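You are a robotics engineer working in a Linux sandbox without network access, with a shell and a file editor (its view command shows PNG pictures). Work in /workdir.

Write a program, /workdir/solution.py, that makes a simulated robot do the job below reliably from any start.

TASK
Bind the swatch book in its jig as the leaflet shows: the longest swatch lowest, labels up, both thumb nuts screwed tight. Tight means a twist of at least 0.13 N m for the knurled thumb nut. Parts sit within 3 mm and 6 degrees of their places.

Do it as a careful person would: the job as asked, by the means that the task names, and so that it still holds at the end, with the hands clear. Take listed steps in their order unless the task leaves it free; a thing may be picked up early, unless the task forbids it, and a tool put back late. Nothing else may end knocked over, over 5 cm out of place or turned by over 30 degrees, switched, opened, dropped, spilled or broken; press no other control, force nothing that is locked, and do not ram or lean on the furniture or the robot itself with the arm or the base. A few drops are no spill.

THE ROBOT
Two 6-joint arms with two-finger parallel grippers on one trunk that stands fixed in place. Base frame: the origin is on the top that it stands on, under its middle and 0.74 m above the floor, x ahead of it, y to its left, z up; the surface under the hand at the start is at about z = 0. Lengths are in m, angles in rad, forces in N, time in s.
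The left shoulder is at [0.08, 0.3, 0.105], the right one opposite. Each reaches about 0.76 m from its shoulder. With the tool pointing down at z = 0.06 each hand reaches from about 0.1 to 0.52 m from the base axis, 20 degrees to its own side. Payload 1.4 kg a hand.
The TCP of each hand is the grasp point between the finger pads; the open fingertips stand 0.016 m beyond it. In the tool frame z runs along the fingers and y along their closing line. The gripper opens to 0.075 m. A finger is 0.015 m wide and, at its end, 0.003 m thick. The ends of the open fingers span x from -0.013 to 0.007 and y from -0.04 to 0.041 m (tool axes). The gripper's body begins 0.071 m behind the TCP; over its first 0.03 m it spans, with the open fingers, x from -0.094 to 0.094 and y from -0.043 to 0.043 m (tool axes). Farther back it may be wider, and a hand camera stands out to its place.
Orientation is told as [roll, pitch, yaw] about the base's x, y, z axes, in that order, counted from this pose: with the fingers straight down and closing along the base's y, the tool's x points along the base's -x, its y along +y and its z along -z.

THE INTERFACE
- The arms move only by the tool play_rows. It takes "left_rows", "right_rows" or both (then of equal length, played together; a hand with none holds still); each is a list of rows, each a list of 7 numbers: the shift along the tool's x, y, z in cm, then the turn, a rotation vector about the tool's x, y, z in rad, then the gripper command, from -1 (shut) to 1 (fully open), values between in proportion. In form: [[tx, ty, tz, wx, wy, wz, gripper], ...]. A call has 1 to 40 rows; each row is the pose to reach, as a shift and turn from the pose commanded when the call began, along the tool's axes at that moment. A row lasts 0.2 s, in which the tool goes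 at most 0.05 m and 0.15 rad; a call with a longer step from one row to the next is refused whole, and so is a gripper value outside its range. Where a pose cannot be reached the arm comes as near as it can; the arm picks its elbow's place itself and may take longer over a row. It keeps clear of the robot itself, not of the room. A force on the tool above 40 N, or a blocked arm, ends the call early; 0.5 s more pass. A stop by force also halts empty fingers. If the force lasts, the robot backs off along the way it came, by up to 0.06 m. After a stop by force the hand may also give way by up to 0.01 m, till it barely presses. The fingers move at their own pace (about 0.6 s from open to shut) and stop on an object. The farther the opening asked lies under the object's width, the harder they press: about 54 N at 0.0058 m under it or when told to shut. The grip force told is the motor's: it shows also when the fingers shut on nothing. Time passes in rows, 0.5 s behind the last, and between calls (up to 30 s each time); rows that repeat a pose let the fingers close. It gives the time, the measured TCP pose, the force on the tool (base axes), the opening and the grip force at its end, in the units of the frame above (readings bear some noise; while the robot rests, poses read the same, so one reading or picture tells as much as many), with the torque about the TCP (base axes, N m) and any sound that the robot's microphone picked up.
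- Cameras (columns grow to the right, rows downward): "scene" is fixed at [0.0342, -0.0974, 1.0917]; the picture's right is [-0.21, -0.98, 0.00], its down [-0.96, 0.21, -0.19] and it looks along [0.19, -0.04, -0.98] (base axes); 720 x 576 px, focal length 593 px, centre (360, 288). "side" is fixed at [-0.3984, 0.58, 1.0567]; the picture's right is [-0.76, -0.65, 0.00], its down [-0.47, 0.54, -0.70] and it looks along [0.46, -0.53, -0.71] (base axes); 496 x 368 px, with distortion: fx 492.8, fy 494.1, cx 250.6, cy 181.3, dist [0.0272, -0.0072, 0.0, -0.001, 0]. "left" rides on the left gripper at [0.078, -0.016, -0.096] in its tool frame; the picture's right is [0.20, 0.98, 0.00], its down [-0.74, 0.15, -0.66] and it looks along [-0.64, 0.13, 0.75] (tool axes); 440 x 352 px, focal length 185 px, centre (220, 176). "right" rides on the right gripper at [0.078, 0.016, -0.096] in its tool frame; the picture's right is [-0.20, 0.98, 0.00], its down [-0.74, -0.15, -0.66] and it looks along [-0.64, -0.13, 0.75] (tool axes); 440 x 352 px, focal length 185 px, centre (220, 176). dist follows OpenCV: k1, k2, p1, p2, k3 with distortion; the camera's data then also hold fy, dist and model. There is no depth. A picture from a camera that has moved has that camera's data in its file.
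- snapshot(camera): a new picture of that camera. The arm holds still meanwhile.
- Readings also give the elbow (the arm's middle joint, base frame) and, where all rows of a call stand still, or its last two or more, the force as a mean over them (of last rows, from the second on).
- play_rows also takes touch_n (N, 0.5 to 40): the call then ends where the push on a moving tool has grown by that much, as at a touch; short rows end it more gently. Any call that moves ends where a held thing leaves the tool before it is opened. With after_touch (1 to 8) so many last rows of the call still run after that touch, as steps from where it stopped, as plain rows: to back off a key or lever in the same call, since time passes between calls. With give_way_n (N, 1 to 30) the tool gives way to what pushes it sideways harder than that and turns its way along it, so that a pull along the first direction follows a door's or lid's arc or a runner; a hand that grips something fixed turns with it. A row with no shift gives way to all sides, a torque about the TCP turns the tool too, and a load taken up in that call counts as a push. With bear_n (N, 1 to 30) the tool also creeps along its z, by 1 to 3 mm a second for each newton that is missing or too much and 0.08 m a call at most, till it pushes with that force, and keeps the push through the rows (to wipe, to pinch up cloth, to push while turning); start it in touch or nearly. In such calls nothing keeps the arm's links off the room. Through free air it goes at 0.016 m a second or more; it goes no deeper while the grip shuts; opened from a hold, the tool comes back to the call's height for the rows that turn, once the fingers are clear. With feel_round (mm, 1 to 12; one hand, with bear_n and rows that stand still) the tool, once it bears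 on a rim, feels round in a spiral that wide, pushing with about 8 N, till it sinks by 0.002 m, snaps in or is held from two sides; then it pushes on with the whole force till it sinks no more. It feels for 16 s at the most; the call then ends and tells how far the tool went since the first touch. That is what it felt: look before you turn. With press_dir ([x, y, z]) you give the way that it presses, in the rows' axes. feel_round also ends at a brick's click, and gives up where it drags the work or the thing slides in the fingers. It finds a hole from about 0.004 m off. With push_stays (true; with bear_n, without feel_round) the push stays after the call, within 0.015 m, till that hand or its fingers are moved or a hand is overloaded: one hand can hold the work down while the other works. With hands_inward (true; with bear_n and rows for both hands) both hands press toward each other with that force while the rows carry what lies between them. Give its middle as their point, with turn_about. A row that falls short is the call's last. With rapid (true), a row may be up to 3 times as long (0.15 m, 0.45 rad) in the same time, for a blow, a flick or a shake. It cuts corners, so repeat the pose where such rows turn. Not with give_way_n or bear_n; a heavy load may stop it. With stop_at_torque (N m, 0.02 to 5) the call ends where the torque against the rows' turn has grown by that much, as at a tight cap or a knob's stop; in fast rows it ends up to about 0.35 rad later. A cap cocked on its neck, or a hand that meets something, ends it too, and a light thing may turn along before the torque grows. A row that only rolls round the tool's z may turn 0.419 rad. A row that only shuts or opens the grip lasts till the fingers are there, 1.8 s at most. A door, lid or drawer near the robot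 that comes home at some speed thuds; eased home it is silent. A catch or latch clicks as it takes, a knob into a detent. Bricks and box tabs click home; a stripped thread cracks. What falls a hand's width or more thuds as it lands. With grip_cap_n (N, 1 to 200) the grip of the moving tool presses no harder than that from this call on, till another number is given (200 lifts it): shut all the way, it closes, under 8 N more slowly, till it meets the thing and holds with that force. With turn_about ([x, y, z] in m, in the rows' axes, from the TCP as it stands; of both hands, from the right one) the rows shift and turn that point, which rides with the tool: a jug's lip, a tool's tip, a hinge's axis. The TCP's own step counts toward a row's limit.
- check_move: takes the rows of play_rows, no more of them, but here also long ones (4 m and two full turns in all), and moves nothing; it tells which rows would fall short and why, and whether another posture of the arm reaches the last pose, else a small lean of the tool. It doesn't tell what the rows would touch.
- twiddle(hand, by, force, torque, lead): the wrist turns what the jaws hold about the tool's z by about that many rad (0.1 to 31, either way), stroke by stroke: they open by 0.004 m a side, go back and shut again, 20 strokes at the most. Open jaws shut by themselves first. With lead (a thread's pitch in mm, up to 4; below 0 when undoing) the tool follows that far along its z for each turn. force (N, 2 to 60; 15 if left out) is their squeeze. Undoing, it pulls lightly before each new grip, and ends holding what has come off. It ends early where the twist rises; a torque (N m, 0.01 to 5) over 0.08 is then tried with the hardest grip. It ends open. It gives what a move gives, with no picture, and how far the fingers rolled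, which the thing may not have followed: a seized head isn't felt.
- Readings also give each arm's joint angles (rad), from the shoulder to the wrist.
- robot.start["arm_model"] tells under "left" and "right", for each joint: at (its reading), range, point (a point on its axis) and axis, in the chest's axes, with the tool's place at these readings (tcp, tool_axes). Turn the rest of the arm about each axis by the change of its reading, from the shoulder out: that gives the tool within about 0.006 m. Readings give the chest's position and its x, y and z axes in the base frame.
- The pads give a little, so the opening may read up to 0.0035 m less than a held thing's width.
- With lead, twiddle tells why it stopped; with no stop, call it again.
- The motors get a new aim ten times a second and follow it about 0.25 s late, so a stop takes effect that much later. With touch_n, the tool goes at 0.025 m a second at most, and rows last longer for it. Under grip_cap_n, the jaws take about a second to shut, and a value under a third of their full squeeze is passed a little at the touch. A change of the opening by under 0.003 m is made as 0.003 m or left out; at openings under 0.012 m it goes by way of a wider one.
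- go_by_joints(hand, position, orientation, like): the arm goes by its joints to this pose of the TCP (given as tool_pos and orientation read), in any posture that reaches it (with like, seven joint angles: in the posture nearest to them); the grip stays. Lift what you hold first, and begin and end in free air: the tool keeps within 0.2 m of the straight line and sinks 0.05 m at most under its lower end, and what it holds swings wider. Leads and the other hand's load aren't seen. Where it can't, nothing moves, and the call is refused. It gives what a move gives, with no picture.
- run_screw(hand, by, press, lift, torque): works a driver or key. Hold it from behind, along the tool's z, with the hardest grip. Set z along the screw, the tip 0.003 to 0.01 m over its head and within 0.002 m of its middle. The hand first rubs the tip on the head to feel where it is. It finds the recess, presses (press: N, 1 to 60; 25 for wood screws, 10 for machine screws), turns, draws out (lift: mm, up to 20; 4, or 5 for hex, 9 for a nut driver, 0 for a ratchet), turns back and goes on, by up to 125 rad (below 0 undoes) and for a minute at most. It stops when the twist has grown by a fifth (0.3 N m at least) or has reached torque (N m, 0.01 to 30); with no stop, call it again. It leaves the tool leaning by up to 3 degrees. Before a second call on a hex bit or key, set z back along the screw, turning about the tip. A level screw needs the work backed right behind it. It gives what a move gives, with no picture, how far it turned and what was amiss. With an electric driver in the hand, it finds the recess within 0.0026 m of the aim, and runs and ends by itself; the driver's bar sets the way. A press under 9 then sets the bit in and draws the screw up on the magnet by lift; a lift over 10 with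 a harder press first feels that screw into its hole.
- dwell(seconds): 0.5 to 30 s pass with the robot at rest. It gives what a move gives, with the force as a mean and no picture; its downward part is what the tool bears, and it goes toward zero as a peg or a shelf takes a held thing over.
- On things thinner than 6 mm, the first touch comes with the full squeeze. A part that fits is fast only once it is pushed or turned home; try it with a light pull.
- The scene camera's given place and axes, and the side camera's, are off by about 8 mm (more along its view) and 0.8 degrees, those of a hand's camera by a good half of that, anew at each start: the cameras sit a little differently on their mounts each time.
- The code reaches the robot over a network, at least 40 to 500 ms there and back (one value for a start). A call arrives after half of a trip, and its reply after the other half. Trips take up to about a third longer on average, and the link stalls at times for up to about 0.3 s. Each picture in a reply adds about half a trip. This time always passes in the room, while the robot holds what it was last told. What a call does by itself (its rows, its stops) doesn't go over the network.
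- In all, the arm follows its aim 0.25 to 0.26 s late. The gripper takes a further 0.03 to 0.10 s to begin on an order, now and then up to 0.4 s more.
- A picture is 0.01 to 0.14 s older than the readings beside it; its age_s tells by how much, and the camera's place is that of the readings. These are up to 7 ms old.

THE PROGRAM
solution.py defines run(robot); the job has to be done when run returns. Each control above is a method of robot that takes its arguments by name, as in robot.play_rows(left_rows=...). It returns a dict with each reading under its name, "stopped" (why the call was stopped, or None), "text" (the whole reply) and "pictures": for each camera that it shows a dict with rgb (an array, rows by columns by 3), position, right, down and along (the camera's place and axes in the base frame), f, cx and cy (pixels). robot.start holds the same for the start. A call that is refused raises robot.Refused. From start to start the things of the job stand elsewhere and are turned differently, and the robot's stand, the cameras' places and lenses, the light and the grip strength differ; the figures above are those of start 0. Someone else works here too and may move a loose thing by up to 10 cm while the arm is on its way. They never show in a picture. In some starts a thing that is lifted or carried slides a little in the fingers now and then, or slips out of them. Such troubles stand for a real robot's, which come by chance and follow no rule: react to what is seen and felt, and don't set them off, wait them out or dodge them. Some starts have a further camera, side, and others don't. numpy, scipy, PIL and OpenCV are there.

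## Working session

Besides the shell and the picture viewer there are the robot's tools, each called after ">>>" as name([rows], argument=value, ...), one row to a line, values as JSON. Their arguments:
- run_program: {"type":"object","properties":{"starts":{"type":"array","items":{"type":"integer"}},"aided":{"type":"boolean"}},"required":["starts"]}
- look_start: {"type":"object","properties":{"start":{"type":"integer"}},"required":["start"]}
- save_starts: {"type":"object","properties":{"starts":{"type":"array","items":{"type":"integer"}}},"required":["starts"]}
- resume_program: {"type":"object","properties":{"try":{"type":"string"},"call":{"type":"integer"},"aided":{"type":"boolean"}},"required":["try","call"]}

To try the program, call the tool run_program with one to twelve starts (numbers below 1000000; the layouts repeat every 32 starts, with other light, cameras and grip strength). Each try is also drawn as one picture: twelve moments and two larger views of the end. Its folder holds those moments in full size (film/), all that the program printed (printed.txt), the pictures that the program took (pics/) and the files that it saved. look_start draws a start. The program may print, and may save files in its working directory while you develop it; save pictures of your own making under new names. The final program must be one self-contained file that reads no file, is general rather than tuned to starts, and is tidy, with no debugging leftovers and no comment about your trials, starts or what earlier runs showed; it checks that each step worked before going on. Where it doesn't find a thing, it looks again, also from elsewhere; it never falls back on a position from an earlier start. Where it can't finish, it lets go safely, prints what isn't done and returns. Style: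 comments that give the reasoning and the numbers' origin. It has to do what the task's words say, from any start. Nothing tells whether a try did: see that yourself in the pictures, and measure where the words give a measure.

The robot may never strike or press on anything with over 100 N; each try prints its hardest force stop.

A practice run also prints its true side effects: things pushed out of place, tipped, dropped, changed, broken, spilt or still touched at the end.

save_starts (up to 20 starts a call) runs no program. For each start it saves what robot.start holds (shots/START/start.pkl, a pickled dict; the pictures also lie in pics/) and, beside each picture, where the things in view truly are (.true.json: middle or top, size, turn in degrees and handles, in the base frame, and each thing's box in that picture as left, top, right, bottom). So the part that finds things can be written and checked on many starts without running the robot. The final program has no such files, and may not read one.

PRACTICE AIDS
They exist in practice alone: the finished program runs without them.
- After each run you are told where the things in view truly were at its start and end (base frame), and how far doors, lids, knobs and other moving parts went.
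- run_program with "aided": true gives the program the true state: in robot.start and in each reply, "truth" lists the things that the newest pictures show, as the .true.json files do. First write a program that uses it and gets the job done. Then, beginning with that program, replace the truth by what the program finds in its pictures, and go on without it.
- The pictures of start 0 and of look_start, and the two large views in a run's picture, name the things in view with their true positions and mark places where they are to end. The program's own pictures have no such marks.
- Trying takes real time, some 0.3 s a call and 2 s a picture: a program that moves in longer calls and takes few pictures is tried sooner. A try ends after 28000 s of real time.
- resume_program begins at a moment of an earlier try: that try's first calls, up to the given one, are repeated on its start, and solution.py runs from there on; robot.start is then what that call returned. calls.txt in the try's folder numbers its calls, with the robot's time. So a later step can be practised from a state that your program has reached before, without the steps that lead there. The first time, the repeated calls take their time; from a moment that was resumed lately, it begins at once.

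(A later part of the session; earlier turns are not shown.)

```bash
cd /workdir && sed -n 1,420p src/job.py
```

```text
# ---------------------------------------------------------------------------------------------- the job
# In N: about half of the full grip, and ample for such light parts.
CARRY_GRIP = 25
# The fingers slip on the knurl at 0.006 to 0.009 N m for each newton of grip, so the grip limits the twist: the light
# one can't force a thread that has started badly, and the firm one gives at least twice what the task asks.
LIGHT_GRIP, FIRM_GRIP, TIGHT = 12, 50, 0.13
# The thread's pitch, and how far the post's tip enters a nut before the thread takes.
PITCH, LEAD_IN = 1.0, 2.0
# The bearing at which an arm is swung back past its own side, where it hides nothing from the scene camera.
PARKED = 2.35
# How far a part is drawn over the table: enough to bring it clear of a neighbour, with room for a finger.
DRAG = 50
# Holes and jig leave about 1 mm of play all round, so tries on a lattice of 1.5 mm miss no place. The nearest come
# first, and lengthwise ones before sideways ones, as that is where the camera errs most.
PECKS = sorted(((1.5 * i + 0.75 * (j % 2), 1.3 * j) for i in range(-3, 4) for j in range(-2, 3)),
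               key=lambda peck: hypot(peck[0] - 0.1, 1.3 * peck[1] + 0.1))[:14]
# One way to pick a part up. The grasp is the tool's pose in the part's frame; obstacle is what the hand would meet.
Picking = namedtuple('Picking', 'cost arm grasp slant direct obstacle')


def grasps(part):
    """Poses of the tool in the part's frame, each with a cost: upright and between the holes is best."""
    for turn in part.turns:
        for pitch in np.radians((0, -10, 10, -20, 20, -30, 30) + ((-36, 36) if part.tip else (-42,))):
            R = rot_z(turn) @ rot_y(pitch) @ DOWN
            pad, lowest = R @ [0, 0, 12], (FINGER @ R.T)[:, 2].min()
            for rank, x in enumerate(part.grips):
                yield pose(R, (x - pad[0], -pad[1], -part.reach_below - lowest)), 4 * pitch ** 2 + 0.25 * rank


def slants(part, G):
    """The pads set a nut square to them, so the hand may come at it leaning sideways: these turns, each with a cost."""
    yield np.eye(4), 0
    for angle in (-0.2, 0.2) if part in NUTS else ():
        middle = flat(0, 0, part.thick / 2)
        yield middle @ pose(rot(angle * np.cross(G[:3, 1], [0, 0, 1]))) @ inv(middle), 1.5


def stance(part, G):
    """How to set down a part that lies the wrong way up, so that it topples on to its usual footprint.

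    It is None if the grasp G does not allow that, because the hand would meet the table."""
    points = np.vstack([at_height(part.rim, 0), at_height(part.rim, part.thick)])
    for axis in (G[:3, 1], -G[:3, 1]):
        R, way = rot(part.tip * axis), np.cross(axis, [0, 0, 1])
        foot = min(points @ R.T, key=lambda point: point[2])
        T = pose(R, way * ((points @ way).min() - foot @ way) - [0, 0, foot[2]])
        heights = apply(T @ G, np.vstack([MOTOR, gripper_points(opening_for(part))]))[:, 2]
        clear = heights.min() > 1 and heights[:len(BODY) + 1].min() > 12
        if clear and (way[0] > 0.9 or not isinstance(part, NutOnSide)):
            return T
    return None


# The grasp of a nut along its axis.
UPRIGHT = next(grasps(NUTS[0]))[0]


def turn_of(tool):
    return yaw_of(tool @ pose(DOWN))


def strain(q):
    """A cost that grows as a joint nears the end of its range, and as the elbow straightens or folds: stretched out
    the arm moves in jerks, and folded its gripper comes near its own foot."""
    return 4 * max(0.25 - margin(q), 0) + 6 * max(-0.72 - q[2], 0) + 4 * max(q[2] - 0.75, 0)


def opening_for(part):
    """7.5 mm of room a side, within the gripper's 75 mm."""
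    return min(part.widths[0] + 15, 75)


def holds(arm, part):
    # The pads give by up to 3.5 mm.
    return any(-4 < arm.opening - width < 2 for width in part.widths)


class Job:
    """Plans and does the steps, each from what the world is believed to be just then."""

    def __init__(self, robot):
        self.robot, self.belief = robot, Belief()
        self.arms = [Arm(robot, self.belief, name) for name in ('left', 'right')]
        self.overview, self.room, self.world = Overview(robot, self.belief), Room(self.belief), World(self.belief)
        self.table, self.failed, self.sweeps, self.tight = None, [], {}, {}
        self.rehearsed, self.origin, self.fallen = (None, None), None, None
        self.turned, self.free_twists, self.hindered = 0.0, [], []

    # ------------------------------------------------------------------------------------------ getting about
    def shape(self, arm, part=None, in_hand=None):
        """Points on the gripper and on what it holds, in the tool's frame."""
        if part is None and arm.held:
            part, in_hand = arm.held, self.belief['held']
        if part is None:
            return gripper_points(arm.opening)
        return np.vstack([gripper_points(opening_for(part)), apply(in_hand, at_height(part.rim[::4], 0))])

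    def reach(self, arm, T):
        q = arm.solve(T)
        if margin(q) < 0.02:
            raise Trouble(f'the {arm.name} arm cannot take up the pose')
        return q

    def travel(self, arm, q):
        """Takes the arm over everything to a place above q; the other arm goes out of the way first."""
        for other in self.arms:
            if other is not arm:
                self.park(other)
        if arm.parked:
            arm.parked = False
            arm.anchor()
            arm.go(arm.tucked(arm.q[0]), 1.5)
            arm.go(self.tucked_near(arm, q), 1.5)
        shape = self.shape(arm)
        # The posts are the tallest thing within reach, till a nut sits on one.
        floor = JIG_TOP + POST_TOP + 6 + NUTS[0].thick * (STRIP in self.world.bound) + min(2.5 * arm.doubt(q), 30)
        start, end = (self.room.lifted(arm, at, shape, floor) for at in (arm.q, q))
        if np.abs(start - arm.q).max() > 0.01:
            arm.go(self.room.lifted(arm, arm.q, shape, self.room.gap(arm, arm.q, shape)[1] + 12), 0.5, True)
            arm.go(start)
        for stop in self.room.route(arm, start, end, shape, floor):
            arm.go(stop, 1.0 if arm.held else 1.4)

    @staticmethod
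    def tucked_near(arm, q):
        # Further inwards than 0.6 rad the tucked wrist would come near the camera's pole.
        return arm.tucked(arm.side * max(arm.side * q[0], -0.6))

    def park(self, arm, bearing=PARKED):
        """Swings the arm aside, out of the scene camera's view and the other arm's way."""
        if arm.parked == bearing:
            return
        if arm.parked or JIG.name not in self.belief.mean:
            arm.anchor()
            arm.go(arm.tucked(arm.q[0]), 1.5)
        else:
            self.travel(arm, self.tucked_near(arm, arm.q))
        arm.parked = True
        arm.go(arm.tucked(arm.side * bearing), 1.5)
        if bearing == PARKED:
            arm.go(arm.polar(arm.side * bearing, 380, 160, -0.2), 1.5)
        arm.parked = bearing

    def look_round(self, eye):
        """A view of the table in which the robot itself is left out."""
        view = eye.view()
        if JIG.name in self.belief.mean:
            for hull in robot_hulls(arm for arm in self.arms if arm is not eye):
                view.hide(inv(eye.camera()), hull)
        return view

    def survey(self, needed):
        """Finds the parts whose places are unknown, or at least the needed one.

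        The arms hide some of the table, and from any one place a part may glint white. So the arms shift for more
        looks, and their own cameras look too. In a second round even a poor likeness is worth a visit by the hand."""
        world, scene = self.world, self.overview
        for least_score, least_shown in ((0.58, 0.7), (0.42, 0.3)):
            for bearing in (PARKED, 1.5, 0.4, -0.6):
                for arm in self.arms:
                    self.park(arm, bearing)
                if JIG.name not in self.belief.mean and not world.find_jig(scene, scene.view(), least_score):
                    continue
                view = self.look_round(scene)
                if bearing == PARKED or self.table is None:
                    self.table = Table(view, scene.camera())
                    for part in SEARCH_ORDER:
                        if part not in world.lying + world.bound:
                            world.find_on_table(scene, view, part, part.name in self.belief.mean, 0.75, 0.58)
                for eye in [scene] + self.arms * (bearing != PARKED):
                    if needed not in world.lying:
                        world.lose(needed)
                        seen = view if eye is scene else self.look_round(eye)
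                        world.find_on_table(eye, seen, needed, True, least_shown, least_score)
                if needed in world.lying:
                    return
        raise Trouble(f'the {needed.name} is nowhere to be seen')

    # ------------------------------------------------------------------------------------------ planning
    def book(self):
        return self.world.where('book')

    def sweep(self, arm, nut):
        """The first and the last turn of the widest clockwise stroke that the hand can make about the nut's post."""
        if (arm, nut) not in self.sweeps:
            turns, post = np.arange(64) * -pi / 32, self.world.post(nut)
            qs = [arm.solve(self.book() @ flat(*post, POST_TOP - 3, turn) @ UPRIGHT, 1) for turn in turns]
            free = [self.room.allows(arm, q, gripper_points(40), 0.07) for q in qs]
            runs = [(next(n for n in range(64) if not free[(k + n) % 64]), turns[k]) for k in range(64)]
            count, first = max(runs)
            self.sweeps[arm, nut] = first, first - max(count - 1, 0) * pi / 32
        return self.sweeps[arm, nut]

    def span(self, arm, nut):
        first, last = self.sweep(arm, nut)
        return first - last

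    def binding(self, arm, part, G):
        """The cost of binding the part from the grasp G, and its pose over the book; None if it can't be done.

        For a part that lies the wrong way up it is the cost of tipping it over."""
        if part.tip:
            T = stance(part, G)
            return None if T is None else (1 + 2 * (T @ G)[2, 2], T)
        if part in NUTS:
            if G[2, 2] > -cos(0.08) or self.span(arm, part) < 0.7:
                return None
            place = flat(*self.world.post(part), POST_TOP, self.sweep(arm, part)[0] - turn_of(G))
            return 0.4 * (4.2 - self.span(arm, part)), place
        # The domed pin begins to guide the board a little above the fences.
        place = flat(0, 0, FENCE + 1.2 if part is BOARD else POST_TOP)
        qs = [arm.solve(self.book() @ T @ G, 1) for T in (place, flat(0, 0, self.world.level()))]
        # With the elbow nearly straight the arm can't land a part to a millimetre: the other arm has to take it on.
        if all(self.room.allows(arm, q, self.shape(arm, part, inv(G))) for q in qs) and qs[0][2] > -0.78:
            return max(map(strain, qs)), place
        return None

    def pickings(self, part):
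        """The ways to pick the part up, best first. A direct one needs no second grasp on the way to the book.

        In the costs, 1 is a hand that leans by 30 degrees, 3 a second grasp and 20 something to be cleared first."""
        options, lies, fingers = [], self.belief[part.name], gripper_points(opening_for(part))
        for arm in self.arms:
            spare = 0.06 + 0.4 * min(arm.unsure(), 0.15)
            for G, lean in grasps(part):
                for slant, cost in slants(part, G):
                    q = arm.solve(lies @ slant @ G, 1)
                    if margin(q) < spare or margin(above := arm.sunk(q, -35)) < 0.02:
                        continue
                    gap = min(self.room.gap(arm, at, fingers)[0] for at in (q, above))
                    if gap < 0:
                        continue
                    points = apply(lies @ slant @ G, fingers)
                    obstacle = self.world.in_the_way(part, points)
                    binding = self.binding(arm, part, G)
                    cost += lean + strain(q) + (lean + binding[0] if binding else 3 + 3 * bool(part.tip))
                    cost += 20 * bool(obstacle) + 5 * (obstacle is JIG) + 0.1 * bool(arm.parked)
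                    # A pose without the usual clearance is a last resort.
                    cost += (gap < CLEARANCE) * (22 - 0.3 * gap)
                    # Beside a part on the table the fingertips may land on a rest.
                    low = points[points[:, 2] < REST_TOP - 3]
                    cost += 3 * self.table.at(self.table.coloured, low).mean() if len(low) else 0
                    # After a failure, another posture and another place for the fingertips are preferred.
                    for other, r, tips in self.failed:
                        cost += 1.5 * (other is arm) * np.exp(-(np.abs(q - r).max() / 0.3) ** 2)
                        cost += 1.5 * np.exp(-(np.linalg.norm(points[len(BODY)] - tips, axis=1).min() / 10) ** 2)
                    options.append(Picking(cost, arm, G, slant, bool(binding), obstacle))
        return sorted(options, key=lambda option: option.cost)

    def free_spot(self, arm, part, G, standing):
        """A bare place on the table to set the part down in this stance, from which one of the arms can take it on."""
        after = part if part.tip and standing[2, 2] == 1 else part.upright
        ends = [(2 * cost + binding[0], other, H) for other in self.arms for H, cost in grasps(after)
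                if (binding := self.binding(other, after, H))]
        ends = sorted(ends, key=lambda end: end[0])[:24]
        hand = apply(standing @ G, gripper_points(opening_for(part)))
        body = hand[:len(BODY)]
        outline = at_height(np.vstack([part.rim[::2, :2], part.face, body[body[:, 2] < 25, :2]]), 0)
        middles, options = grid(np.arange(120, 520, 20), np.arange(-560, 561, 20)), []
        known = [(other, self.belief[other.name]) for other in self.world.lying + [JIG] if other != part]
        for yaw in np.arange(24) * pi / 12:
            points = (outline @ rot_z(yaw).T)[None] + at_height(middles, 0)[:, None]
            room = self.table.at(self.table.distance, points).min(1)
            for other, T in known:
                room[other.covers(T, points.reshape(-1, 3), 14).reshape(len(middles), -1).any(1)] = 0
            for middle, free in zip(middles[room > 12], room[room > 12]):
                T = flat(*middle, 0, yaw)
                q = arm.solve(T @ standing @ G, 0)
                if margin(q) > 0.08:
                    # A part that is to topple needs more room round it.
                    cost = strain(q) + (24 if part.tip else 8) / free
                    cost += np.linalg.norm(middle - self.book()[:2, 3]) / 600
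                    options += [(cost + end + strain(r), T, q, other, r) for end, other, H in ends
                                if margin(r := other.solve(T @ H, 0)) > 0.08]
        for _, T, q, other, r in sorted(options, key=lambda option: option[0])[:3000]:
            if (self.room.allows(arm, q, self.shape(arm, part, inv(G)))
                    and self.room.allows(other, r, gripper_points(75), 0.13)
                    and not self.world.in_the_way(part, apply(T, hand))):
                return T
        return None

    # ------------------------------------------------------------------------------------------ fine moves
    def approach(self, arm, goal, frame, guides, gaps, look, tolerance):
        """Brings a frame that rides with the tool to gaps[-1] over its goal, so that the shoulder alone can land it.

        The big joints stick and then jump by millimetres. So the wrist takes out the last error, and the landing
        is left to one joint while friction holds the other five."""
        def miss(q):
            lean = np.where(SHOULDER, 1, arm.lean)
            for _ in range(3):
                off = apply(inv(goal()) @ arm.tool(q, lean) @ frame(), guides) - guides
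                q = arm.sunk(q, off[:, 2].mean())
            return off[:, :2].ravel()

        def step_to(gap):
            arm.go(arm.sunk(self.reach(arm, goal() @ inv(frame())), -gap), 0.6)

        for gap in gaps:
            step_to(gap)
            look()
        for _ in range(3):
            moved_by = np.abs(miss(arm.q)).max()
            for _ in range(10):
                error, height = miss(arm.q), self.height(arm, goal(), frame())
                note('  trim', error, 'h', height)  # dev
                if height < gaps[-1] - 4.5:
                    self.sink(arm, goal(), frame(), -gaps[-1])
                    continue
                if np.abs(error).max() < tolerance:
                    break
                slope = np.array([miss(arm.q + 0.01 * way) - error for way in np.eye(6)[3:]]).T / 0.01
                step = np.linalg.solve(slope.T @ slope + 20 * np.eye(3), -slope.T @ error)
                if np.abs(step[:2]).max() > 0.025 or height > 2 * gaps[-1]:
                    step_to(gaps[-1])
                    continue
                wanted = np.abs(step) * np.abs(slope).max(0) > 0.45 * tolerance
                step += arm.backlash()[3:] * (np.sign(step) - arm.lean[3:])
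                arm.nudge(np.r_[0, 0, 0, wanted * np.clip(step, -0.016, 0.016)])
            if moved_by < max(tolerance, 1.2):
                break
            look()
        if np.abs(miss(arm.q)).max() > 4:
            raise Trouble(f'the {arm.name} arm does not come to rest where it should')

    @staticmethod
    def height(arm, goal, frame):
        return (inv(goal) @ arm.tool() @ frame)[2, 3]

    def sink(self, arm, goal, frame, depth):
        """Lowers the frame by the shoulder to depth under its goal; tells how far it fell short. The arm gives
        about 0.6 N a millimetre, so meeting something on the way is gentle."""
        drop = self.height(arm, goal, frame) + depth
        arm.go(arm.sunk(arm.q, drop), 0.3, drop > 0)
        return self.height(arm, goal, frame) + depth

    def straight(self, arm, T, pace):
        """Moves the tool along a straight line."""
        now = arm.tool()
        arm.go(self.reach(arm, T), pace, True, self.reach(arm, moved(now, difference(T, now) / 2)))

    # ------------------------------------------------------------------------------------------ handling
    def pick(self, part, way):
        """Comes down on the part with three looks on the way, grips it and checks that it is in the fingers."""
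        arm, G, fingers = way.arm, way.slant @ way.grasp, gripper_points(opening_for(part))
        pad = flat(*(G @ [0, 0, 12, 1])[:2], 0)
        frame = inv(G) @ pad

        def goal():
            return self.belief[part.name] @ pad

        def look():
            self.world.see_lying(arm, part)

        # Till this way of picking has worked, it counts as one that failed.
        T, tips = self.belief[part.name] @ G, Fingers(opening_for(part)).both(FINGER[0])
        self.failed.append((arm, self.reach(arm, T), apply(T, tips)))
        self.travel(arm, self.failed[-1][1])
        arm.open(opening_for(part))
        look()
        if self.world.in_the_way(part, apply(self.belief[part.name] @ G, fingers)):
            self.give_up(part, f'there is no room for the fingers beside the {part.name}')
        guides = np.zeros((1, 3)) if part in NUTS else at_height(HOLES, 0)
        self.approach(arm, goal, lambda: frame, guides, (part.thick + 28, part.thick + 8), look, 1.2)
        short = self.sink(arm, goal(), frame, 0)
        if short > 1:
            short = self.sink(arm, goal(), frame, short) - short
        note('  down, short', short)  # dev
        # A finger that has landed on a rest's low plate slides off it as the fingers close.
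        if short > (4 if part in NUTS else 7):
            self.give_up(part, f'the fingers meet something beside the {part.name}')
        arm.shut(CARRY_GRIP)
        note('  shut', arm.opening, arm.reply[arm.name + '_grasp_force'])  # dev
        if not holds(arm, part):
            arm.open(opening_for(part))
            self.give_up(part, f'the fingers missed the {part.name}')
        # The fingers centre the part and turn it square to them, but they leave its tilt as it is.
        held, square = inv(arm.tool()) @ self.belief[part.name] @ way.slant, way.grasp[:3, :3]
        turn = rotvec(held[:3, :3] @ square)
        held = pose(rot(turn - held[:3, 2] * (held[:3, 2] @ turn)) @ square.T, held[:3, 3] * [1, 0, 1])
        self.belief.restart('held', held, np.array([0.8, 0.4, 0.8, 0.008, 0.02, 0.01 * part.freedom[5]]))
        arm.held, self.origin = part, self.belief[part.name]
        self.world.lying.remove(part)
        self.hindered.clear()
        # The fingers hide much of a nut that they hold askew, and a part that is only moved aside needs no exact pose.
        if not self.world.see_held(arm, arm.view()) and way.direct and not part.tip:
            raise Trouble(f'the {part.name} is not to be seen in the fingers')

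    def give_up(self, part, why):
        """Ends this try at a part; one that hinders the fingers again and again is dragged free."""
        self.hindered.append(part)
        raise Trouble(why)

    def drag(self, part):
        """Draws a part that the fingers can't get round towards the bare table, with their tips on its face."""
        self.survey(part)
        lies = self.belief[part.name]
        rim, normals = apply(lies, at_height(part.rim, 0)), at_height(part.rim[:, 2:], 0) @ lies[:3, :3].T
        bare = np.mean([self.table.at(self.table.distance, rim + out * normals) > 0 for out in (15, 25, 35)], axis=0)
        # Where all sides are alike, it goes towards the robot.
        way = (bare @ normals / len(rim) - 0.05 * lies[:3, 3] / np.linalg.norm(lies[:3, 3])) * [1, 1, 0]
        way *= DRAG / np.linalg.norm(way)
        spot = flat((part.x0 + part.x1) / 2, 0, part.thick)
        spot[:2, 3] += (way @ lies[:3, :2]) / DRAG * max(part.half - 14, 0)
        # Aimed 8 mm under the face, the fingertips press with about 5 N.
        fingers, options, shifts = gripper_points(4), [], ([0, 0, 25], [0, 0, -8], way - [0, 0, 8])
        for arm in self.arms:
            for G, cost in grasps(NUTS[0]):
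                G = raised(G, NUTS[0].reach_below)
                T = flat(*(lies @ spot)[:3, 3]) @ G
                qs = [arm.solve(moved(T, np.r_[shift, 0, 0, 0]), 1) for shift in shifts]
                if (all(self.room.allows(arm, q, fingers) for q in qs)
                        and not self.world.in_the_way(part, apply(T, fingers))):
                    options.append((cost + max(map(strain, qs)), arm, G))
        if not options:
            self.hindered.clear()
            self.world.miss(part)
            raise Trouble(f'the {part.name} is out of reach')
```

```bash
cd /workdir && sed -n 421,802p src/job.py; cat src/dev.py
```

```text
        _, arm, G = min(options, key=lambda option: option[0])
        note('DRAG', part.name, arm.name, way, level=0)  # dev

        def goal():
            return flat(*(self.belief[part.name] @ spot)[:3, 3])

        self.travel(arm, self.reach(arm, goal() @ G))
        arm.open(opening_for(part))
        self.world.see_lying(arm, part)
        arm.open(4)
        self.approach(arm, goal, lambda: inv(G), np.zeros((1, 3)), (20, 8), lambda: None, 2.5)
        self.sink(arm, goal(), inv(G), 8)
        before = arm.tool()
        path = [moved(before, np.r_[share * way[:2], -8, 0, 0, 0]) for share in np.linspace(0, 1, 14)]
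        arm.follow(np.array([self.reach(arm, T) for T in path]))
        note('  dragged', difference(arm.tool(), before)[:3], arm.reply[arm.name + '_ft_force'])  # dev
        arm.go(arm.q, 1.0, True)
        self.world.miss(part)
        self.belief.mean[part.name] = moved(self.belief[part.name], np.r_[way, 0, 0, 0])
        self.hindered.clear()
        self.failed.clear()
        self.survey(part.upright)

    def look_at_held(self, arm):
        view = arm.view()
        if not self.world.see_held(arm, view):
            raise Trouble(f'the {arm.held.name} is not to be seen in the fingers')
        return view

    def let_go(self, arm):
        """Eases the arm first, so that it does not spring when the part is free."""
        part, arm.held = arm.held, None
        self.fallen, self.belief.mean[part.name] = part, arm.tool() @ self.belief['held']
        self.world.lose(part)
        arm.go(arm.q, 1.0, True)
        arm.open(opening_for(part))

    def lay_down(self, arm, spot, standing):
        """Lowers the held part on the spot in steps of 4 mm, till the arm falls behind by as much, and lets go."""
        part = arm.held
        self.travel(arm, self.reach(arm, spot @ standing @ inv(self.belief['held'])))
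        self.world.see_held(arm, arm.view())
        frame = self.belief['held'] @ inv(standing)
        q = self.reach(arm, spot @ inv(frame))
        gap = 6 + min(2.5 * arm.doubt(q), 15)
        arm.go(arm.sunk(q, -gap), 0.6)
        for depth in np.arange(4 - gap, gap + 8, 4):
            if self.sink(arm, spot, frame, depth) > 3.5:
                break
        T = arm.tool() @ frame
        note('  laid', T[:3, 3], 'depth', depth)  # dev
        self.let_go(arm)
        unsure = sigmas(0.7 * gap, 0.5, 0.005, 0.06) * part.freedom
        self.belief.restart(part.name, pose(spot[:3, :3], (*T[:2, 3], spot[2, 3])), unsure)
        self.fallen = None
        # A part that has toppled has to be found anew.
        if standing[2, 2] == 1:
            self.world.lying.append(part if part.tip else part.upright)
            if spot[2, 3] == 0 and not part.tip:
                self.world.strays.remove(part)

    # ------------------------------------------------------------------------------------------ onto the posts
    def look_at_book(self, arm, T):
        """A held part hides the posts, so the empty hand measures them from the pose in which it will bring it."""
        arm.go(arm.sunk(self.reach(arm, self.book() @ T), -8), 0.6)
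        self.rehearsed = arm, T
        return arm.view()

    def look_from_above(self, arm, T):
        self.travel(arm, self.reach(arm, self.book() @ T))
        arm.open(75)
        return arm.view()

    def rehearse(self, arm, T):
        """Measures the book from the tool's pose T in its frame, unless the last look was from about there."""
        if self.rehearsed[0] is not arm or np.abs(difference(T, self.rehearsed[1]) / sigmas(8, 8, 0.05, 0.1)).max() > 1:
            self.world.see_book(arm, self.look_from_above(arm, T))
            self.world.see_book(arm, self.look_at_book(arm, T))

    def over_book(self, arm, place, gap):
        """Brings the held part over a place in the book's frame, to a third of the holes' play."""
        def look():
            self.world.see_book(arm, self.look_at_held(arm))

        guides = arm.held.guides
        self.approach(arm, lambda: self.book() @ place, lambda: self.belief['held'], guides, (gap,), look, 0.35)

    def in_book(self, arm):
        """The held part's pose in the book's frame."""
        return inv(self.book()) @ arm.tool() @ self.belief['held']

    def release_height(self):
        """The held part's height when the fingertips are 1 mm over the book. It drops the last 2 or 3 mm."""
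        return self.world.level() + max(-apply(inv(self.belief['held']), FINGER)[:, 2].min(), 0) + 1

    def enter(self, arm, place):
        """Gets the held part over the posts' tips, or the board into the jig. If it lands on top, it tries beside."""
        def inside():
            x, y, z = apply(self.in_book(arm), arm.held.guides).mean(0) - apply(place, arm.held.guides).mean(0)
            note('  enter', *peck, 'depth', -z, 'at', difference(self.in_book(arm), place) * [1, 1, 1, 100, 100, 100], 'F', arm.reply[arm.name + '_ft_force'])  # dev
            # A card pressed on the tips reads up to 3 mm deep, and the board with one end on a fence up to 4 mm.
            # But nothing gets deeper than to where the fingertips land.
            return -z > min(4.7, place[2, 3] - self.release_height()) and hypot(x, y) < 6

        gap = 8 if arm.held is BOARD else 6.5
        self.travel(arm, self.reach(arm, self.book() @ place @ inv(self.belief['held'])))
        for peck in PECKS:
            # As the hand bears down, its wrist gives way by half a millimetre.
            self.over_book(arm, flat(peck[0] + 0.5, peck[1], 0) @ place, gap)
            for push in (7, 10.5):
                self.sink(arm, self.book() @ place, self.belief['held'], push)
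                if arm.held is BOARD or not inside():
                    arm.shake()
                if inside():
                    break
            self.look_at_held(arm)
            # It may still creep in while the picture is taken.
            arm.play([arm.aim])
            if inside():
                return
            note('MISS', arm.held.name, *peck, level=0)  # dev
            self.sink(arm, self.book() @ place, self.belief['held'], -gap)
        raise Trouble(f'the {arm.held.name} does not go in')

    def put_in(self, arm, place):
        """Threads the held part on, takes it down to the book, lets go and checks that it lies there."""
        part = arm.held
        self.enter(arm, place)
        held, end = self.belief['held'], self.release_height()
        self.straight(arm, self.book() @ flat(0, 0, end) @ inv(held), 0.4)
        note('PUT', part.name, difference(self.in_book(arm), flat(0, 0, end)) * [1, 1, 1, 100, 100, 100], level=0)  # dev
        self.let_go(arm)
        self.straight(arm, raised(arm.tool(), 12), 0.5)
        if not self.accept(arm, self.look_at_book(arm, place @ inv(held)), part):
            raise Trouble(f'the {part.name} is not to be seen in its place')

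    def accept(self, arm, view, part):
        """Counts the part as bound if the hand sees it in its place."""
        if not self.world.see_in_place(arm, view, part):
            return False
        self.world.bound.append(part)
        self.fallen = None
        # Each part that goes on may shift the board within the jig's play.
        self.belief.restart('book', BOOK_IN_JIG, sigmas(0.6, 0.1, 0.0005, 0.004))
        self.world.see_book(arm, view)
        return True

    # ------------------------------------------------------------------------------------------ the nuts
    def swing(self, arm, nut, T, back=False, pitch=0.0):
        """Readings that take the tool from T round the nut's post to the end of its stroke, or back to its start."""
        first, last = self.sweep(arm, nut)
        axis, middle = self.book() @ flat(*self.world.post(nut), 0), (first + last) / 2
        angle = (first if back else last) - middle - wrap(turn_of(inv(axis) @ T) - middle)
        return np.array([self.reach(arm, axis @ flat(0, 0, pitch * turn / (2 * pi), turn) @ inv(axis) @ T)
                         for turn in np.linspace(0, angle, int(abs(angle) / 0.1) + 4)])

    def stroke(self, arm, nut):
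        """Turns the gripped nut through one stroke, bearing on it by 4 mm; tells the twist at three halts.

        The tool lies 44 mm beside the wrist's axis, so all six joints take part."""
        path, twists = self.swing(arm, nut, raised(arm.tool(), -4), pitch=PITCH), []
        for rows in np.array_split(np.arange(len(path) - 1), 3):
            arm.follow(path[rows[0]:rows[-1] + 2])
            twists.append(arm.reply[arm.name + '_wrist_torque'][2])
        self.turned += max(self.span(arm, nut), 0.5)
        note('  stroke', twists, arm.opening, arm.reply[arm.name + '_grasp_force'], (inv(self.book() @ flat(*self.world.post(nut), 0)) @ arm.tool() @ inv(UPRIGHT))[:3, 3])  # dev
        return twists

    def start_nut(self, arm, place):
        """Sets the nut on its post and turns it till the thread has taken.

        The tip enters it by only 2 mm, about as much as heights err by. So the nut first touches the tip with its
        rim, and then has to come to rest lower than that."""
        def set_down(x, y):
            self.over_book(arm, flat(x, y, 0) @ place, 6.5)
            self.sink(arm, self.book() @ place, self.belief['held'], 7)

        def resting():
            self.look_at_held(arm)
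            arm.play([arm.aim])
            return arm.q, arm.lean, inv(self.belief[arm.mount]) @ self.belief['held']

        def height(q, lean, seen):
            return (arm.tool(q, lean) @ self.belief[arm.mount] @ seen)[2, 3]

        nut, tool = arm.held, place @ inv(self.belief['held'])
        self.travel(arm, self.reach(arm, self.book() @ tool))
        set_down(*6.5 * tool[:2, 1])
        on_top = resting()
        note('  on top', difference(self.in_book(arm), place)[:3])  # dev
        for peck in PECKS:
            self.sink(arm, self.book() @ place, self.belief['held'], -6.5)
            set_down(*peck)
            note('  set', difference(self.in_book(arm), place)[:3])  # dev
            arm.shake()
            depth = height(*on_top) - height(*resting())
            note('PUT' if depth > 0.75 else 'MISS', nut.name, *peck, depth, difference(self.in_book(arm), place)[:3], level=0)  # dev
            if depth > 0.75 and hypot(*difference(self.in_book(arm), place)[:2]) < 5:
                arm.shut(LIGHT_GRIP)
                self.turned = 0.0
                self.free_twists = self.stroke(arm, nut)
                self.let_go(arm)
                self.world.bound.append(nut)
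                self.fallen = None
                return
        self.sink(arm, self.book() @ place, self.belief['held'], -6.5)
        raise Trouble(f'the {nut.name} does not go on its post')

    def round_nut(self, arm, nut, end):
        """The tool's pose round the nut at the start (0) or the end (1) of a stroke.

        While the nut is high the fingertips keep further off the strip, but would still hold it if it were down."""
        height = self.world.level() + 0.5 + 3 * max(1 - self.run_down(), 0)
        return self.book() @ flat(*self.world.post(nut), height, self.sweep(arm, nut)[end]) @ UPRIGHT

    def run_down(self):
        """How far the nut has been turned, as a share of what brings it down on the strip."""
        return self.turned / (2 * pi) * PITCH / (POST_TOP - LEAD_IN - self.world.level())

    def grip_on_post(self, nut, force):
        """Takes a new grip at the start of a stroke; gives the arm, or None if the fingers find no nut there."""
        arm = max(self.arms, key=lambda arm: self.span(arm, nut) - 1.5 * bool(arm.parked))
        if np.abs(difference(arm.tool(), self.round_nut(arm, nut, 1)) / sigmas(8, 10, 0.2, 0.4)).max() > 1:
            self.world.see_book(arm, self.look_from_above(arm, inv(self.book()) @ self.round_nut(arm, nut, 1)))
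            arm.open(opening_for(nut) + 3)
            self.straight(arm, self.round_nut(arm, nut, 1), 0.5)
        arm.follow(self.swing(arm, nut, self.round_nut(arm, nut, 1), back=True))
        self.world.see_book(arm, arm.view())
        for _ in range(3):
            if np.abs(difference(arm.tool(), self.round_nut(arm, nut, 0))[:3]).max() > 1.5:
                arm.go(self.reach(arm, self.round_nut(arm, nut, 0)), 0.6)
        arm.shut(force)
        return arm if holds(arm, nut) else None

    def tighten(self, nut):
        """Runs the nut down with a light grip, then turns on with a firm one till the twist is there twice in a row."""
        arm, twists = None, [0, 0]
        while self.run_down() < 3:
            firm = self.run_down() > 0.85
            arm = self.grip_on_post(nut, FIRM_GRIP if firm else LIGHT_GRIP)
            if arm is None:
                break
            readings = self.stroke(arm, nut)
            # What the wrist reads while the nut runs free is its own friction.
            if firm:
                twists.append(max(readings) - np.median(self.free_twists))
            else:
                self.free_twists += readings
            note('TURN', nut.name, 'turned', self.turned, 'firm', firm, 'twist', max(readings) - np.median(self.free_twists), level=0)  # dev
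            arm.go(arm.q, 1.0, True)
            arm.open(opening_for(nut) + 3)
            # The readings scatter by 0.04 N m, so a twist nearer the mark has to be there more often.
            if min(twists[-2:]) > TIGHT + 0.08 or min(twists[-5:]) > TIGHT + 0.03:
                self.tight[nut.name] = min(twists[-2:])
                return
        self.world.bound.remove(nut)
        self.fallen = nut if arm is None else None
        raise Trouble(f'the {nut.name} is not on its thread')

    # ------------------------------------------------------------------------------------------ the steps
    def advance(self, wanted):
        """One pick and place towards binding a part: it goes into the book or nearer, or something goes aside."""
        world, self.sweeps = self.world, {}
        if wanted in world.bound:
            return self.tighten(wanted)
        if wanted not in world.lying and wanted is self.fallen and self.came_home(wanted):
            return None
        # A part whose place is unknown may lie in the jig or on the wanted one.
        for part in [wanted] + world.strays:
            if part not in world.lying + world.bound:
                self.survey(part)
        part = world.as_it_lies(world.lies_on(wanted) or world.lies_on(JIG) or wanted)
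        if part is STRIP and part in self.hindered:
            part = STRIP.by_ends()
        options = self.pickings(part)
        if options and options[0].obstacle in world.lying:
            part = options[0].obstacle
            options = self.pickings(part)
        if not options or self.hindered.count(part) >= (1 if options[0].obstacle else 2) + (part == STRIP):
            return self.drag(part)
        if part is not wanted or not options[0].direct:
            return self.put_aside(part, options)
        arm, G = options[0].arm, options[0].grasp
        note('PICK', part.name, arm.name, 'cost', options[0][0], 'G', G[0, 3], np.degrees(asin(-G[0, 2])), 'flip', G[0, 0] > 0, level=0)  # dev
        place = self.binding(arm, part, G)[1]
        if part in NUTS:
            # Looks from both ends of the stroke teach the wrist's errors, which would make the hand wobble.
            self.rehearse(arm, flat(*place[:3, 3], self.sweep(arm, part)[1]) @ UPRIGHT)
            self.sweeps = {}
            place = flat(*place[:3, 3], self.sweep(arm, part)[0] - turn_of(G))
        self.rehearse(arm, place @ G)
        self.pick(part, options[0])
        return (self.start_nut if part in NUTS else self.put_in)(arm, place)

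    def came_home(self, part):
        """What has left the hand over the book may have come to its place all the same. For a nut the fingers feel."""
        arm, T = self.rehearsed
        if part not in NUTS:
            return arm is not None and self.accept(arm, self.look_from_above(arm, T), part)
        if self.grip_on_post(part, LIGHT_GRIP):
            self.world.bound.append(part)
            self.turned = 0.0
        self.empty_hands()
        return part in self.world.bound

    def put_aside(self, part, options):
        """Lays the part down on the bare table. If it lies the wrong way up and the grasp allows, it is tipped over."""
        self.survey(part)
        for way in options[:8]:
            standing = stance(part, way.grasp) if part.tip and way.direct else np.eye(4)
            if (spot := self.free_spot(way.arm, part, way.grasp, standing)) is not None:
                G = way.grasp; note('PICK', part.name, way.arm.name, 'cost', way.cost, 'G', G[0, 3], np.degrees(acos(-G[2, 2])), 'slant', way.slant[2, 2] < 1, 'tip', standing[2, 2] < 1, 'spot', np.r_[spot[:2, 3], yaw_of(spot)], level=0)  # dev
                self.pick(part, way)
                self.lay_down(way.arm, spot, standing)
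                self.failed.clear()
                return
        self.give_up(part, f'there is no room to lay down the {part.name}')

    def empty_hands(self):
        """After a trouble, a part that is still held and not yet on the posts goes back to where it came from."""
        for arm in self.arms:
            with suppress(Trouble):
                if arm.held:
                    arm.shut(CARRY_GRIP)
                    home = self.world.post(arm.held) if arm.held in NUTS else (0, 0)
                    x, y, z = self.in_book(arm)[:3, 3] - [*home, 0]
                    if holds(arm, arm.held) and (hypot(x, y) > 5 or z > (FENCE if arm.held is BOARD else POST_TOP)):
                        self.lay_down(arm, self.origin, np.eye(4))
            with suppress(Trouble):
                if arm.held:
                    self.let_go(arm)
                elif arm.grip < -0.9:
                    arm.open(arm.opening + 15)

    def prepare(self):
        """Sets the hand cameras' white balance from their first pictures of the table, and finds their mounts."""
        for arm in self.arms:
            View(self.robot.start['pictures'][arm.name], arm.greys)
        for arm in self.arms:
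            self.park(arm)
            arm.find_fingers()

    def done(self, part):
        return part.name in self.tight if part in NUTS else part in self.world.bound

    def work(self):
        """Does the steps in the leaflet's order; returns the last trouble if one can't be done."""
        for part in [BOARD] + STACK + NUTS:
            if not self.done(part): checkpoint(self, part)  # dev
            # A part takes one to three moves; the limits only end a job that gets nowhere.
            troubles = []
            for _ in range(40):
                if self.done(part) or len(troubles) == 20:
                    break
                try:
                    self.advance(part)
                except (Trouble, np.linalg.LinAlgError) as trouble:
                    note('TROUBLE', trouble, level=0)  # dev
                    troubles.append(trouble)
                    self.empty_hands()
                    checkpoint(self, f't{len(CALLS)}')  # dev
            if not self.done(part):
                return troubles[-1] if troubles else f'the {part.name} cannot be brought to the book'
            self.failed.clear()
        return None


def run(robot):
    """Does the job, draws both arms back and tells how it ended."""
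    job = Job(robot)
    with suppress(Trouble):
        job.prepare()
    trouble = job.work()
    for arm in job.arms:
        with suppress(Trouble):
            job.park(arm)
    if trouble:
        left = ', '.join(part.name for part in [BOARD] + STACK + NUTS if not job.done(part))
        print(f'Not finished, because {trouble}. Still to be bound or tightened: {left}.')
    else:
        twists = ' and '.join(f'{twist:.2f}' for twist in job.tight.values())
        print(f'The book is bound, and the thumb nuts are tight with {twists} N m.')


# dev hooks
import pickle, time, traceback, zlib
NOTES, VIEWS, CALLS, STATES = [], [], [], {}
def fmt(x):
    if isinstance(x, (np.ndarray, list, tuple)): return '[' + ' '.join(fmt(v) for v in np.ravel(x)) + ']'
    if isinstance(x, (float, np.floating)): return f'{x:.2f}' if abs(x) < 2 else f'{x:.1f}'
    return str(x)
def note(*a, level=1):
    NOTES.append((level, len(CALLS), ' '.join(map(fmt, a))))
def keep_view(view):
    VIEWS.append((len(CALLS), view.trace))
ALL = [BOARD] + STACK + NUTS
def pack(x, job):
    if isinstance(x, Part): return ('#part', (ALL.index(x), 0 if x is x.upright else 1 if isinstance(x, NutOnSide) else 2))
    if isinstance(x, Table): return ('#table', x.__dict__)
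    if isinstance(x, Arm): return ('#arm', job.arms.index(x))
    if isinstance(x, (list, tuple, set)): return type(x)(pack(v, job) for v in x)
    if isinstance(x, dict): return {k: pack(v, job) for k, v in x.items() if k not in ('robot', 'belief', 'room', 'world', 'arms', 'overview', 'pictures', 'truth', 'sweeps')}
    return x
def unpack(x, job):
    if isinstance(x, tuple) and len(x) == 2 and isinstance(x[0], str) and x[0] == '#table':
        t = Table.__new__(Table); t.__dict__.update(x[1]); return t
    if isinstance(x, tuple) and len(x) == 2 and isinstance(x[0], str) and x[0] == '#part' and isinstance(x[1], tuple):
        part = ALL[x[1][0]]; return (lambda: part, lambda: NutOnSide(part), part.face_down)[x[1][1]]()
    if isinstance(x, tuple) and len(x) == 2 and isinstance(x[0], str) and x[0][0] == '#': return (ALL if x[0] == '#part' else job.arms)[x[1]]
    if isinstance(x, (list, tuple, set)): return type(x)(unpack(v, job) for v in x)
    if isinstance(x, dict): return {k: unpack(v, job) for k, v in x.items()}
    return x
BASE = [0]
def checkpoint(job, part):
    STATES[ALL.index(part) if isinstance(part, Part) else part] = (BASE[0] + len(CALLS), zlib.compress(pickle.dumps([pack(o.__dict__, job) for o in (job, job.belief, job.world, *job.arms)])))
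def restore(robot, blob):
    state = pickle.loads(zlib.decompress(blob)); robot.start = state[3]['reply']; job = Job(robot)
    for o, d in zip((job, job.belief, job.world, *job.arms), state): o.__dict__.update(unpack(d, job))
    return job
class Recorder:
    def __init__(s, robot): s.r = robot; s.start = robot.start; s.Refused = robot.Refused
    def __getattr__(s, name):
        def call(**kw):
            try: reply = getattr(s.r, name)(**kw)
            except s.r.Refused as e:
                CALLS.append((name, kw, {'refused': str(e)})); raise
            CALLS.append((name, kw, {k: ({c: {a: b for a, b in p.items() if a != 'rgb'} for c, p in v.items()} if k == 'pictures' else v) for k, v in reply.items()}))
            return reply
        return call
real_run = run
def run(robot):
    try: real_run(Recorder(robot))
    except Exception:
        note('CRASH', traceback.format_exc()[-700:], level=0)
    finally:
        start = {k: v for k, v in robot.start.items() if k != 'pictures'}
        pickle.dump(dict(start=start, calls=CALLS, states=STATES, notes=NOTES, views=[(n, [(t[0].__class__.__name__,) + t[1:] for t in tr]) for n, tr in VIEWS]), open('log.pkl', 'wb'))
        open('notes.txt', 'w').write('\n'.join(f'{l} {n} {t}' for l, n, t in NOTES) + '\n')
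        print('calls', len(CALLS), 'troubles', sum(t.startswith('TROUBLE') for _, _, t in NOTES), [t[-150:] for _, _, t in NOTES if t.startswith('CRASH')])
```

```bash
cd /workdir && cat build.py sub.py && grep -E "strip" runs/035_start1036/notes.txt | head -70
```

```text
import sys
MODS=('base','view','parts','belief','arm','room','eyes','job')
def source(dev=True):
    s=''.join(open(f'/workdir/src/{n}.py').read() for n in MODS+(('dev',) if dev else ()))
    return s if dev else ''.join(l for l in s.splitlines(True) if not l.rstrip().endswith('# dev'))
if __name__=='__main__':
    s=source('final' not in sys.argv)
    if 'resume' in sys.argv:
        import pickle,zlib,base64
        k=sys.argv.index('resume'); key=sys.argv[k+2]
        call,blob=pickle.load(open(f'runs/{sys.argv[k+1]}/log.pkl','rb'))['states'][int(key) if key.isdigit() else key]
        s+=f"import zlib, base64\nBLOB = base64.b64decode({base64.b64encode(blob)!r})\nBASE[0] = {call}\ndef real_run(robot):\n    job = restore(robot, BLOB); print(job.work()); [job.park(a) for a in job.arms]\n"
        print('resume at call',call)
    for extra in sys.argv[1:]:
        if extra.endswith('.py'): s+=open(extra).read()
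    compile(s,'solution.py','exec'); open('/workdir/solution.py','w').write(s); print(len(s.splitlines()),'lines')
def sub(path, old, new, count=1):
    s=open(path).read()
    assert s.count(old)>=1, (path, old[:60])
    open(path,'w').write(s.replace(old,new,count))
1 12 scene scene binding strip 0.57 [416.1 -204.4 12.0] 0.03
1 210 scene scene binding strip 0.57 [400.1 -218.5 12.0] 0.03
1 418 scene scene binding strip 0.58 [398.7 -216.9 12.0] 0.07
1 418 scene scene binding strip 0.64 [283.6 11.5 54.1] 1.87
0 418 PICK binding strip left cost 25.1 G 0.00 -0.00 flip False
1 431   find binding strip score 0.53 agree 0.34 0.49 off [-5.4 0.38 -2.7 -2.3 4.3 -27.2]
1 431   find binding strip score 0.55 agree 0.21 0.78 off [5.9 3.2 -21.2 3.8 10.1 -25.3]
0 431 TROUBLE the binding strip is not where it was
1 435 scene scene binding strip 0.64 [283.6 11.5 54.1] 1.88
0 435 PICK binding strip left cost 27.7 G -2.1 -10.0 flip False
1 448   find binding strip score 0.56 agree 0.31 0.81 off [1.68 -4.0 0.63 -18.5 31.9 -13.4]
1 448   find binding strip score 0.57 agree 0.31 0.66 off [-3.2 1.16 -8.2 -9.9 5.6 -27.4]
0 448 TROUBLE the binding strip is not where it was
1 454 scene scene binding strip 0.59 [283.8 11.6 54.1] 1.86
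0 455 PICK binding strip right cost 28.7 G 0.00 0.00 slant False tip False spot [320.0 120.0 -0.26]
1 461   find binding strip score 0.62 agree 0.23 0.68 off [9.2 -0.46 -8.0 10.4 -20.1 -27.4]
1 461   find binding strip score 0.65 agree 0.21 0.23 off [73.7 94.0 27.3 3.4 0.15 -50.4]
0 461 TROUBLE there is no room for the fingers beside the binding strip
0 465 PICK binding strip right cost 0.02 G 0.00 0.00 slant False tip False spot [320.0 120.0 -2.4]
1 471   find binding strip score 0.58 agree 0.44 0.48 off [2.4 -2.2 -5.1 10.2 2.6 -10.6]
1 471   find binding strip score 0.68 agree 0.47 0.50 off [4.2 7.0 -17.0 24.6 -14.4 -11.3]
0 471 TROUBLE there is no room for the fingers beside the binding strip
0 475 TROUBLE the binding strip is out of reach
1 476 scene scene binding strip 0.56 [283.8 11.4 54.1] 1.87
1 476 scene scene binding strip 0.56 [283.8 11.4 54.1] 1.87
1 483 scene scene binding strip 0.58 [272.4 -70.4 7.0] 1.21
1 484 scene left arm binding strip 0.52 [88.1 744.8 7.0] 0.38
1 485 scene right arm binding strip 0.60 [47.5 -391.8 7.0] 0.24
0 494 PICK binding strip right cost 5.0 G 6.0 30.0 slant False tip False spot [320.0 120.0 2.9]
1 500   find binding strip score 0.52 agree 0.23 0.19 off [-1.65 0.15 -2.5 20.9 1.72 -7.2]
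1 500   find binding strip score 0.53 agree 0.20 0.32 off [-1.81 -1.06 6.3 -34.6 -1.53 -8.5]
0 500 TROUBLE the binding strip is not where it was
1 504 scene scene binding strip 0.47 [659.0 -343.9 7.0] 0.23
1 504 scene scene binding strip 0.47 [659.0 -343.9 7.0] 0.23
1 511 scene scene binding strip 0.67 [0.86 -403.1 7.0] 1.08
0 520 PICK binding strip right cost 3.7 G 4.1 20.0 slant False tip False spot [320.0 120.0 2.9]
1 526   find binding strip score 0.42 agree 0.04 0.22 off [-55.1 -27.1 3.9 8.3 -6.9 7.5]
1 526   find binding strip score 0.46 agree 0.07 0.38 off [-102.9 55.0 -2.2 -46.4 -21.6 -61.3]
0 526 TROUBLE the binding strip is not where it was
1 530 scene scene binding strip 0.47 [659.0 -344.0 7.0] 0.23
1 530 scene scene binding strip 0.47 [659.0 -344.0 7.0] 0.23
1 537 scene scene binding strip 0.55 [8.3 405.0 7.0] 0.88
1 538 scene left arm binding strip 0.52 [89.9 742.6 7.0] 0.39
1 539 scene right arm binding strip 0.66 [50.8 -386.8 7.0] -0.01
0 548 DRAG binding strip right [45.7 20.3 -0.00]
1 554   find binding strip score 0.48 agree 0.39 0.12 off [-0.40 1.21 -8.9 1.39 11.8 1.50]
1 554   find binding strip score 0.52 agree 0.40 0.23 off [-0.33 1.17 -6.8 3.5 18.4 1.88]
0 554 TROUBLE the binding strip is not where it was
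1 558 scene scene binding strip 0.46 [659.2 -344.0 7.0] 0.24
1 558 scene scene binding strip 0.70 [-10.9 -369.7 7.0] 1.59
0 559 PICK binding strip right cost 25.0 G -6.0 30.0 slant False tip False spot [340.0 140.0 -0.26]
1 565   find binding strip score 0.36 agree 0.25 0.06 off [-0.98 0.52 6.4 -6.6 -0.91 -2.9]
1 565   find binding strip score 0.37 agree 0.31 0.08 off [-0.66 0.32 9.4 -6.3 -12.2 -3.8]
0 565 TROUBLE the binding strip is not where it was
1 569 scene scene binding strip 0.41 [283.6 11.9 54.1] 1.89
1 569 scene scene binding strip 0.41 [283.6 11.9 54.1] 1.89
1 576 scene scene binding strip 0.62 [1.60 -375.2 7.0] 1.22
0 585 PICK binding strip right cost 28.5 G -6.0 30.0 slant False tip False spot [340.0 140.0 -0.26]
1 591   find binding strip score 0.57 agree 0.15 0.28 off [35.1 -63.9 4.7 5.0 -11.6 8.1]
1 591   find binding strip score 0.55 agree 0.06 0.31 off [34.8 -63.1 8.5 5.8 -23.0 10.2]
0 591 TROUBLE the binding strip is not where it was
1 595 scene scene binding strip 0.47 [659.1 -344.0 7.0] 0.24
1 595 scene scene binding strip 0.47 [659.1 -344.0 7.0] 0.24
1 602 scene scene binding strip 0.57 [7.8 397.9 7.0] 0.89
1 603 scene left arm binding strip 0.52 [40.6 746.3 7.0] 2.7
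1 604 scene right arm binding strip 0 [0.00 0.00 0.00] 0.00
1 611 scene scene binding strip 0.68 [-34.7 -510.9 7.0] 1.20
0 620 PICK binding strip right cost 3.8 G -4.1 20.0 slant False tip False spot [320.0 120.0 -0.26]
1 626   find binding strip score 0.50 agree 0.00 0.40 off [-90.3 5.5 5.6 -4.5 -37.9 20.0]
1 626   find binding strip score 0.46 agree 0.00 0.57 off [-86.0 7.7 3.9 -7.7 -62.3 7.5]
```

```bash
cd /workdir && cat t_lib.py replay.py nn.py | head -150; ls runs | tail -30
```

```text
import pickle,sys,glob,re,os,numpy as np,cv2,build
exec(build.source())
np.set_printoptions(precision=2,suppress=True,linewidth=200)
def load(d):
    L=pickle.load(open(d+'/log.pkl','rb'))
    fs=sorted((f for f in glob.glob(d+'/pics/*.png') if not os.path.basename(f).startswith('000')),key=lambda f:int(os.path.basename(f).split('_')[0]))
    L['pic']=dict(zip([i+1 for i,c in enumerate(L['calls']) if c[0]=='snapshot'][::-1],fs[::-1])); return L
def picture(L,n):
    c=L['calls'][n-1]; p=dict(c[2]['pictures'][c[1]['camera']]); p['rgb']=cv2.imread(L['pic'][n])[...,::-1]; return p
def run_of(s): return sorted(glob.glob(f'/workdir/runs/*start{s}' if '_' not in str(s) else f'/workdir/runs/{s}'))[-1]
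def nums(t): return np.array([float(x) for x in re.findall(r'-?\d+\.?\d*',t)])

def greys(L,d,cam):
    G=L.setdefault('greys',{}).setdefault(cam,[])
    if not G:
        import json
        f=glob.glob(f'{d}/pics/000*{cam}*.png')
        if f:
            p=json.load(open(f[0][:-4]+'.json')); p['rgb']=cv2.imread(f[0])[...,::-1]; View(p,G)
        else:
            for n in sorted(L['pic'])[2:]:
                if L['calls'][n-1][1]['camera']==cam:
                    try: View(picture(L,n),G); break
                    except IndexError: pass
    return G
"""Replays a logged try through a saved build: replay(run, source, key) runs till the first Trouble after call `after`."""
import sys,pickle,glob,os,cv2,numpy as np,types
from t_lib import load,picture,run_of
class Stop(Exception): pass
def module(path):
    m=types.ModuleType('sol'); exec(open(path).read(),m.__dict__); return m
class Fake:
    class Refused(Exception): pass
    def __init__(s,L,n,until): s.L,s.n,s.until,s.start=L,n,until,L['start']
    def __getattr__(s,name):
        def call(**kw):
            if s.n>=s.until: raise Stop()
            c=s.L['calls'][s.n]; s.n+=1
            assert c[0]==name,(s.n,c[0],name)
            if 'refused' in c[2]: raise s.Refused(c[2]['refused'])
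            if name=='snapshot': return dict(c[2],pictures={kw['camera']:picture(s.L,s.n)})
            return c[2]
        return call
def replay(S,L,key,until):
    robot=Fake(L,L['states'][key][0],until); job=S.restore(robot,L['states'][key][1]); return job
"""nt.py start from to [maxlevel] [name-substring for truth] [grep]"""
import pickle,sys,glob,re,numpy as np
s=sys.argv[1]; d=sorted(glob.glob(f'runs/*start{s}' if '_' not in s else f'runs/{s}'))[-1]
L=pickle.load(open(d+'/log.pkl','rb')); a,b=int(sys.argv[2]),int(sys.argv[3]); lv=int(sys.argv[4]) if len(sys.argv)>4 else 1
name=sys.argv[5] if len(sys.argv)>5 else ''; pat=sys.argv[6] if len(sys.argv)>6 else ''
out=[(n,1,t) for l,n,t in L['notes'] if a<=n<=b and l<=lv and re.search(pat,t)]
if name:
    for i,c in enumerate(L['calls']):
        if a<=i+1<=b and c[0]=='snapshot':
            for t in c[2].get('truth',[]):
                if name in t['name']: out.append((i+1,0,f"   TRUE {t['name'][:6]} {(np.array(t['centre'])*1e3).round(1).tolist()} yaw {t['yaw']} tilt {t.get('tilt')}"))
for n,_,t in sorted(out,key=lambda e:e[:2]): print(n,t[:170])
033_start1030
033_start1031
033_start1032
033_start1037
033_start1038
033_start1041
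034_start1033
034_start1034
034_start1035
034_start1044
034_start1045
034_start1047
034_start1048
034_start1050
034_start1051
034_start1052
034_start1053
034_start1055
035_start1028
035_start1029
035_start1034
035_start1035
035_start1036
035_start1039
035_start1040
035_start1042
035_start1043
035_start1046
035_start1049
035_start1051
```

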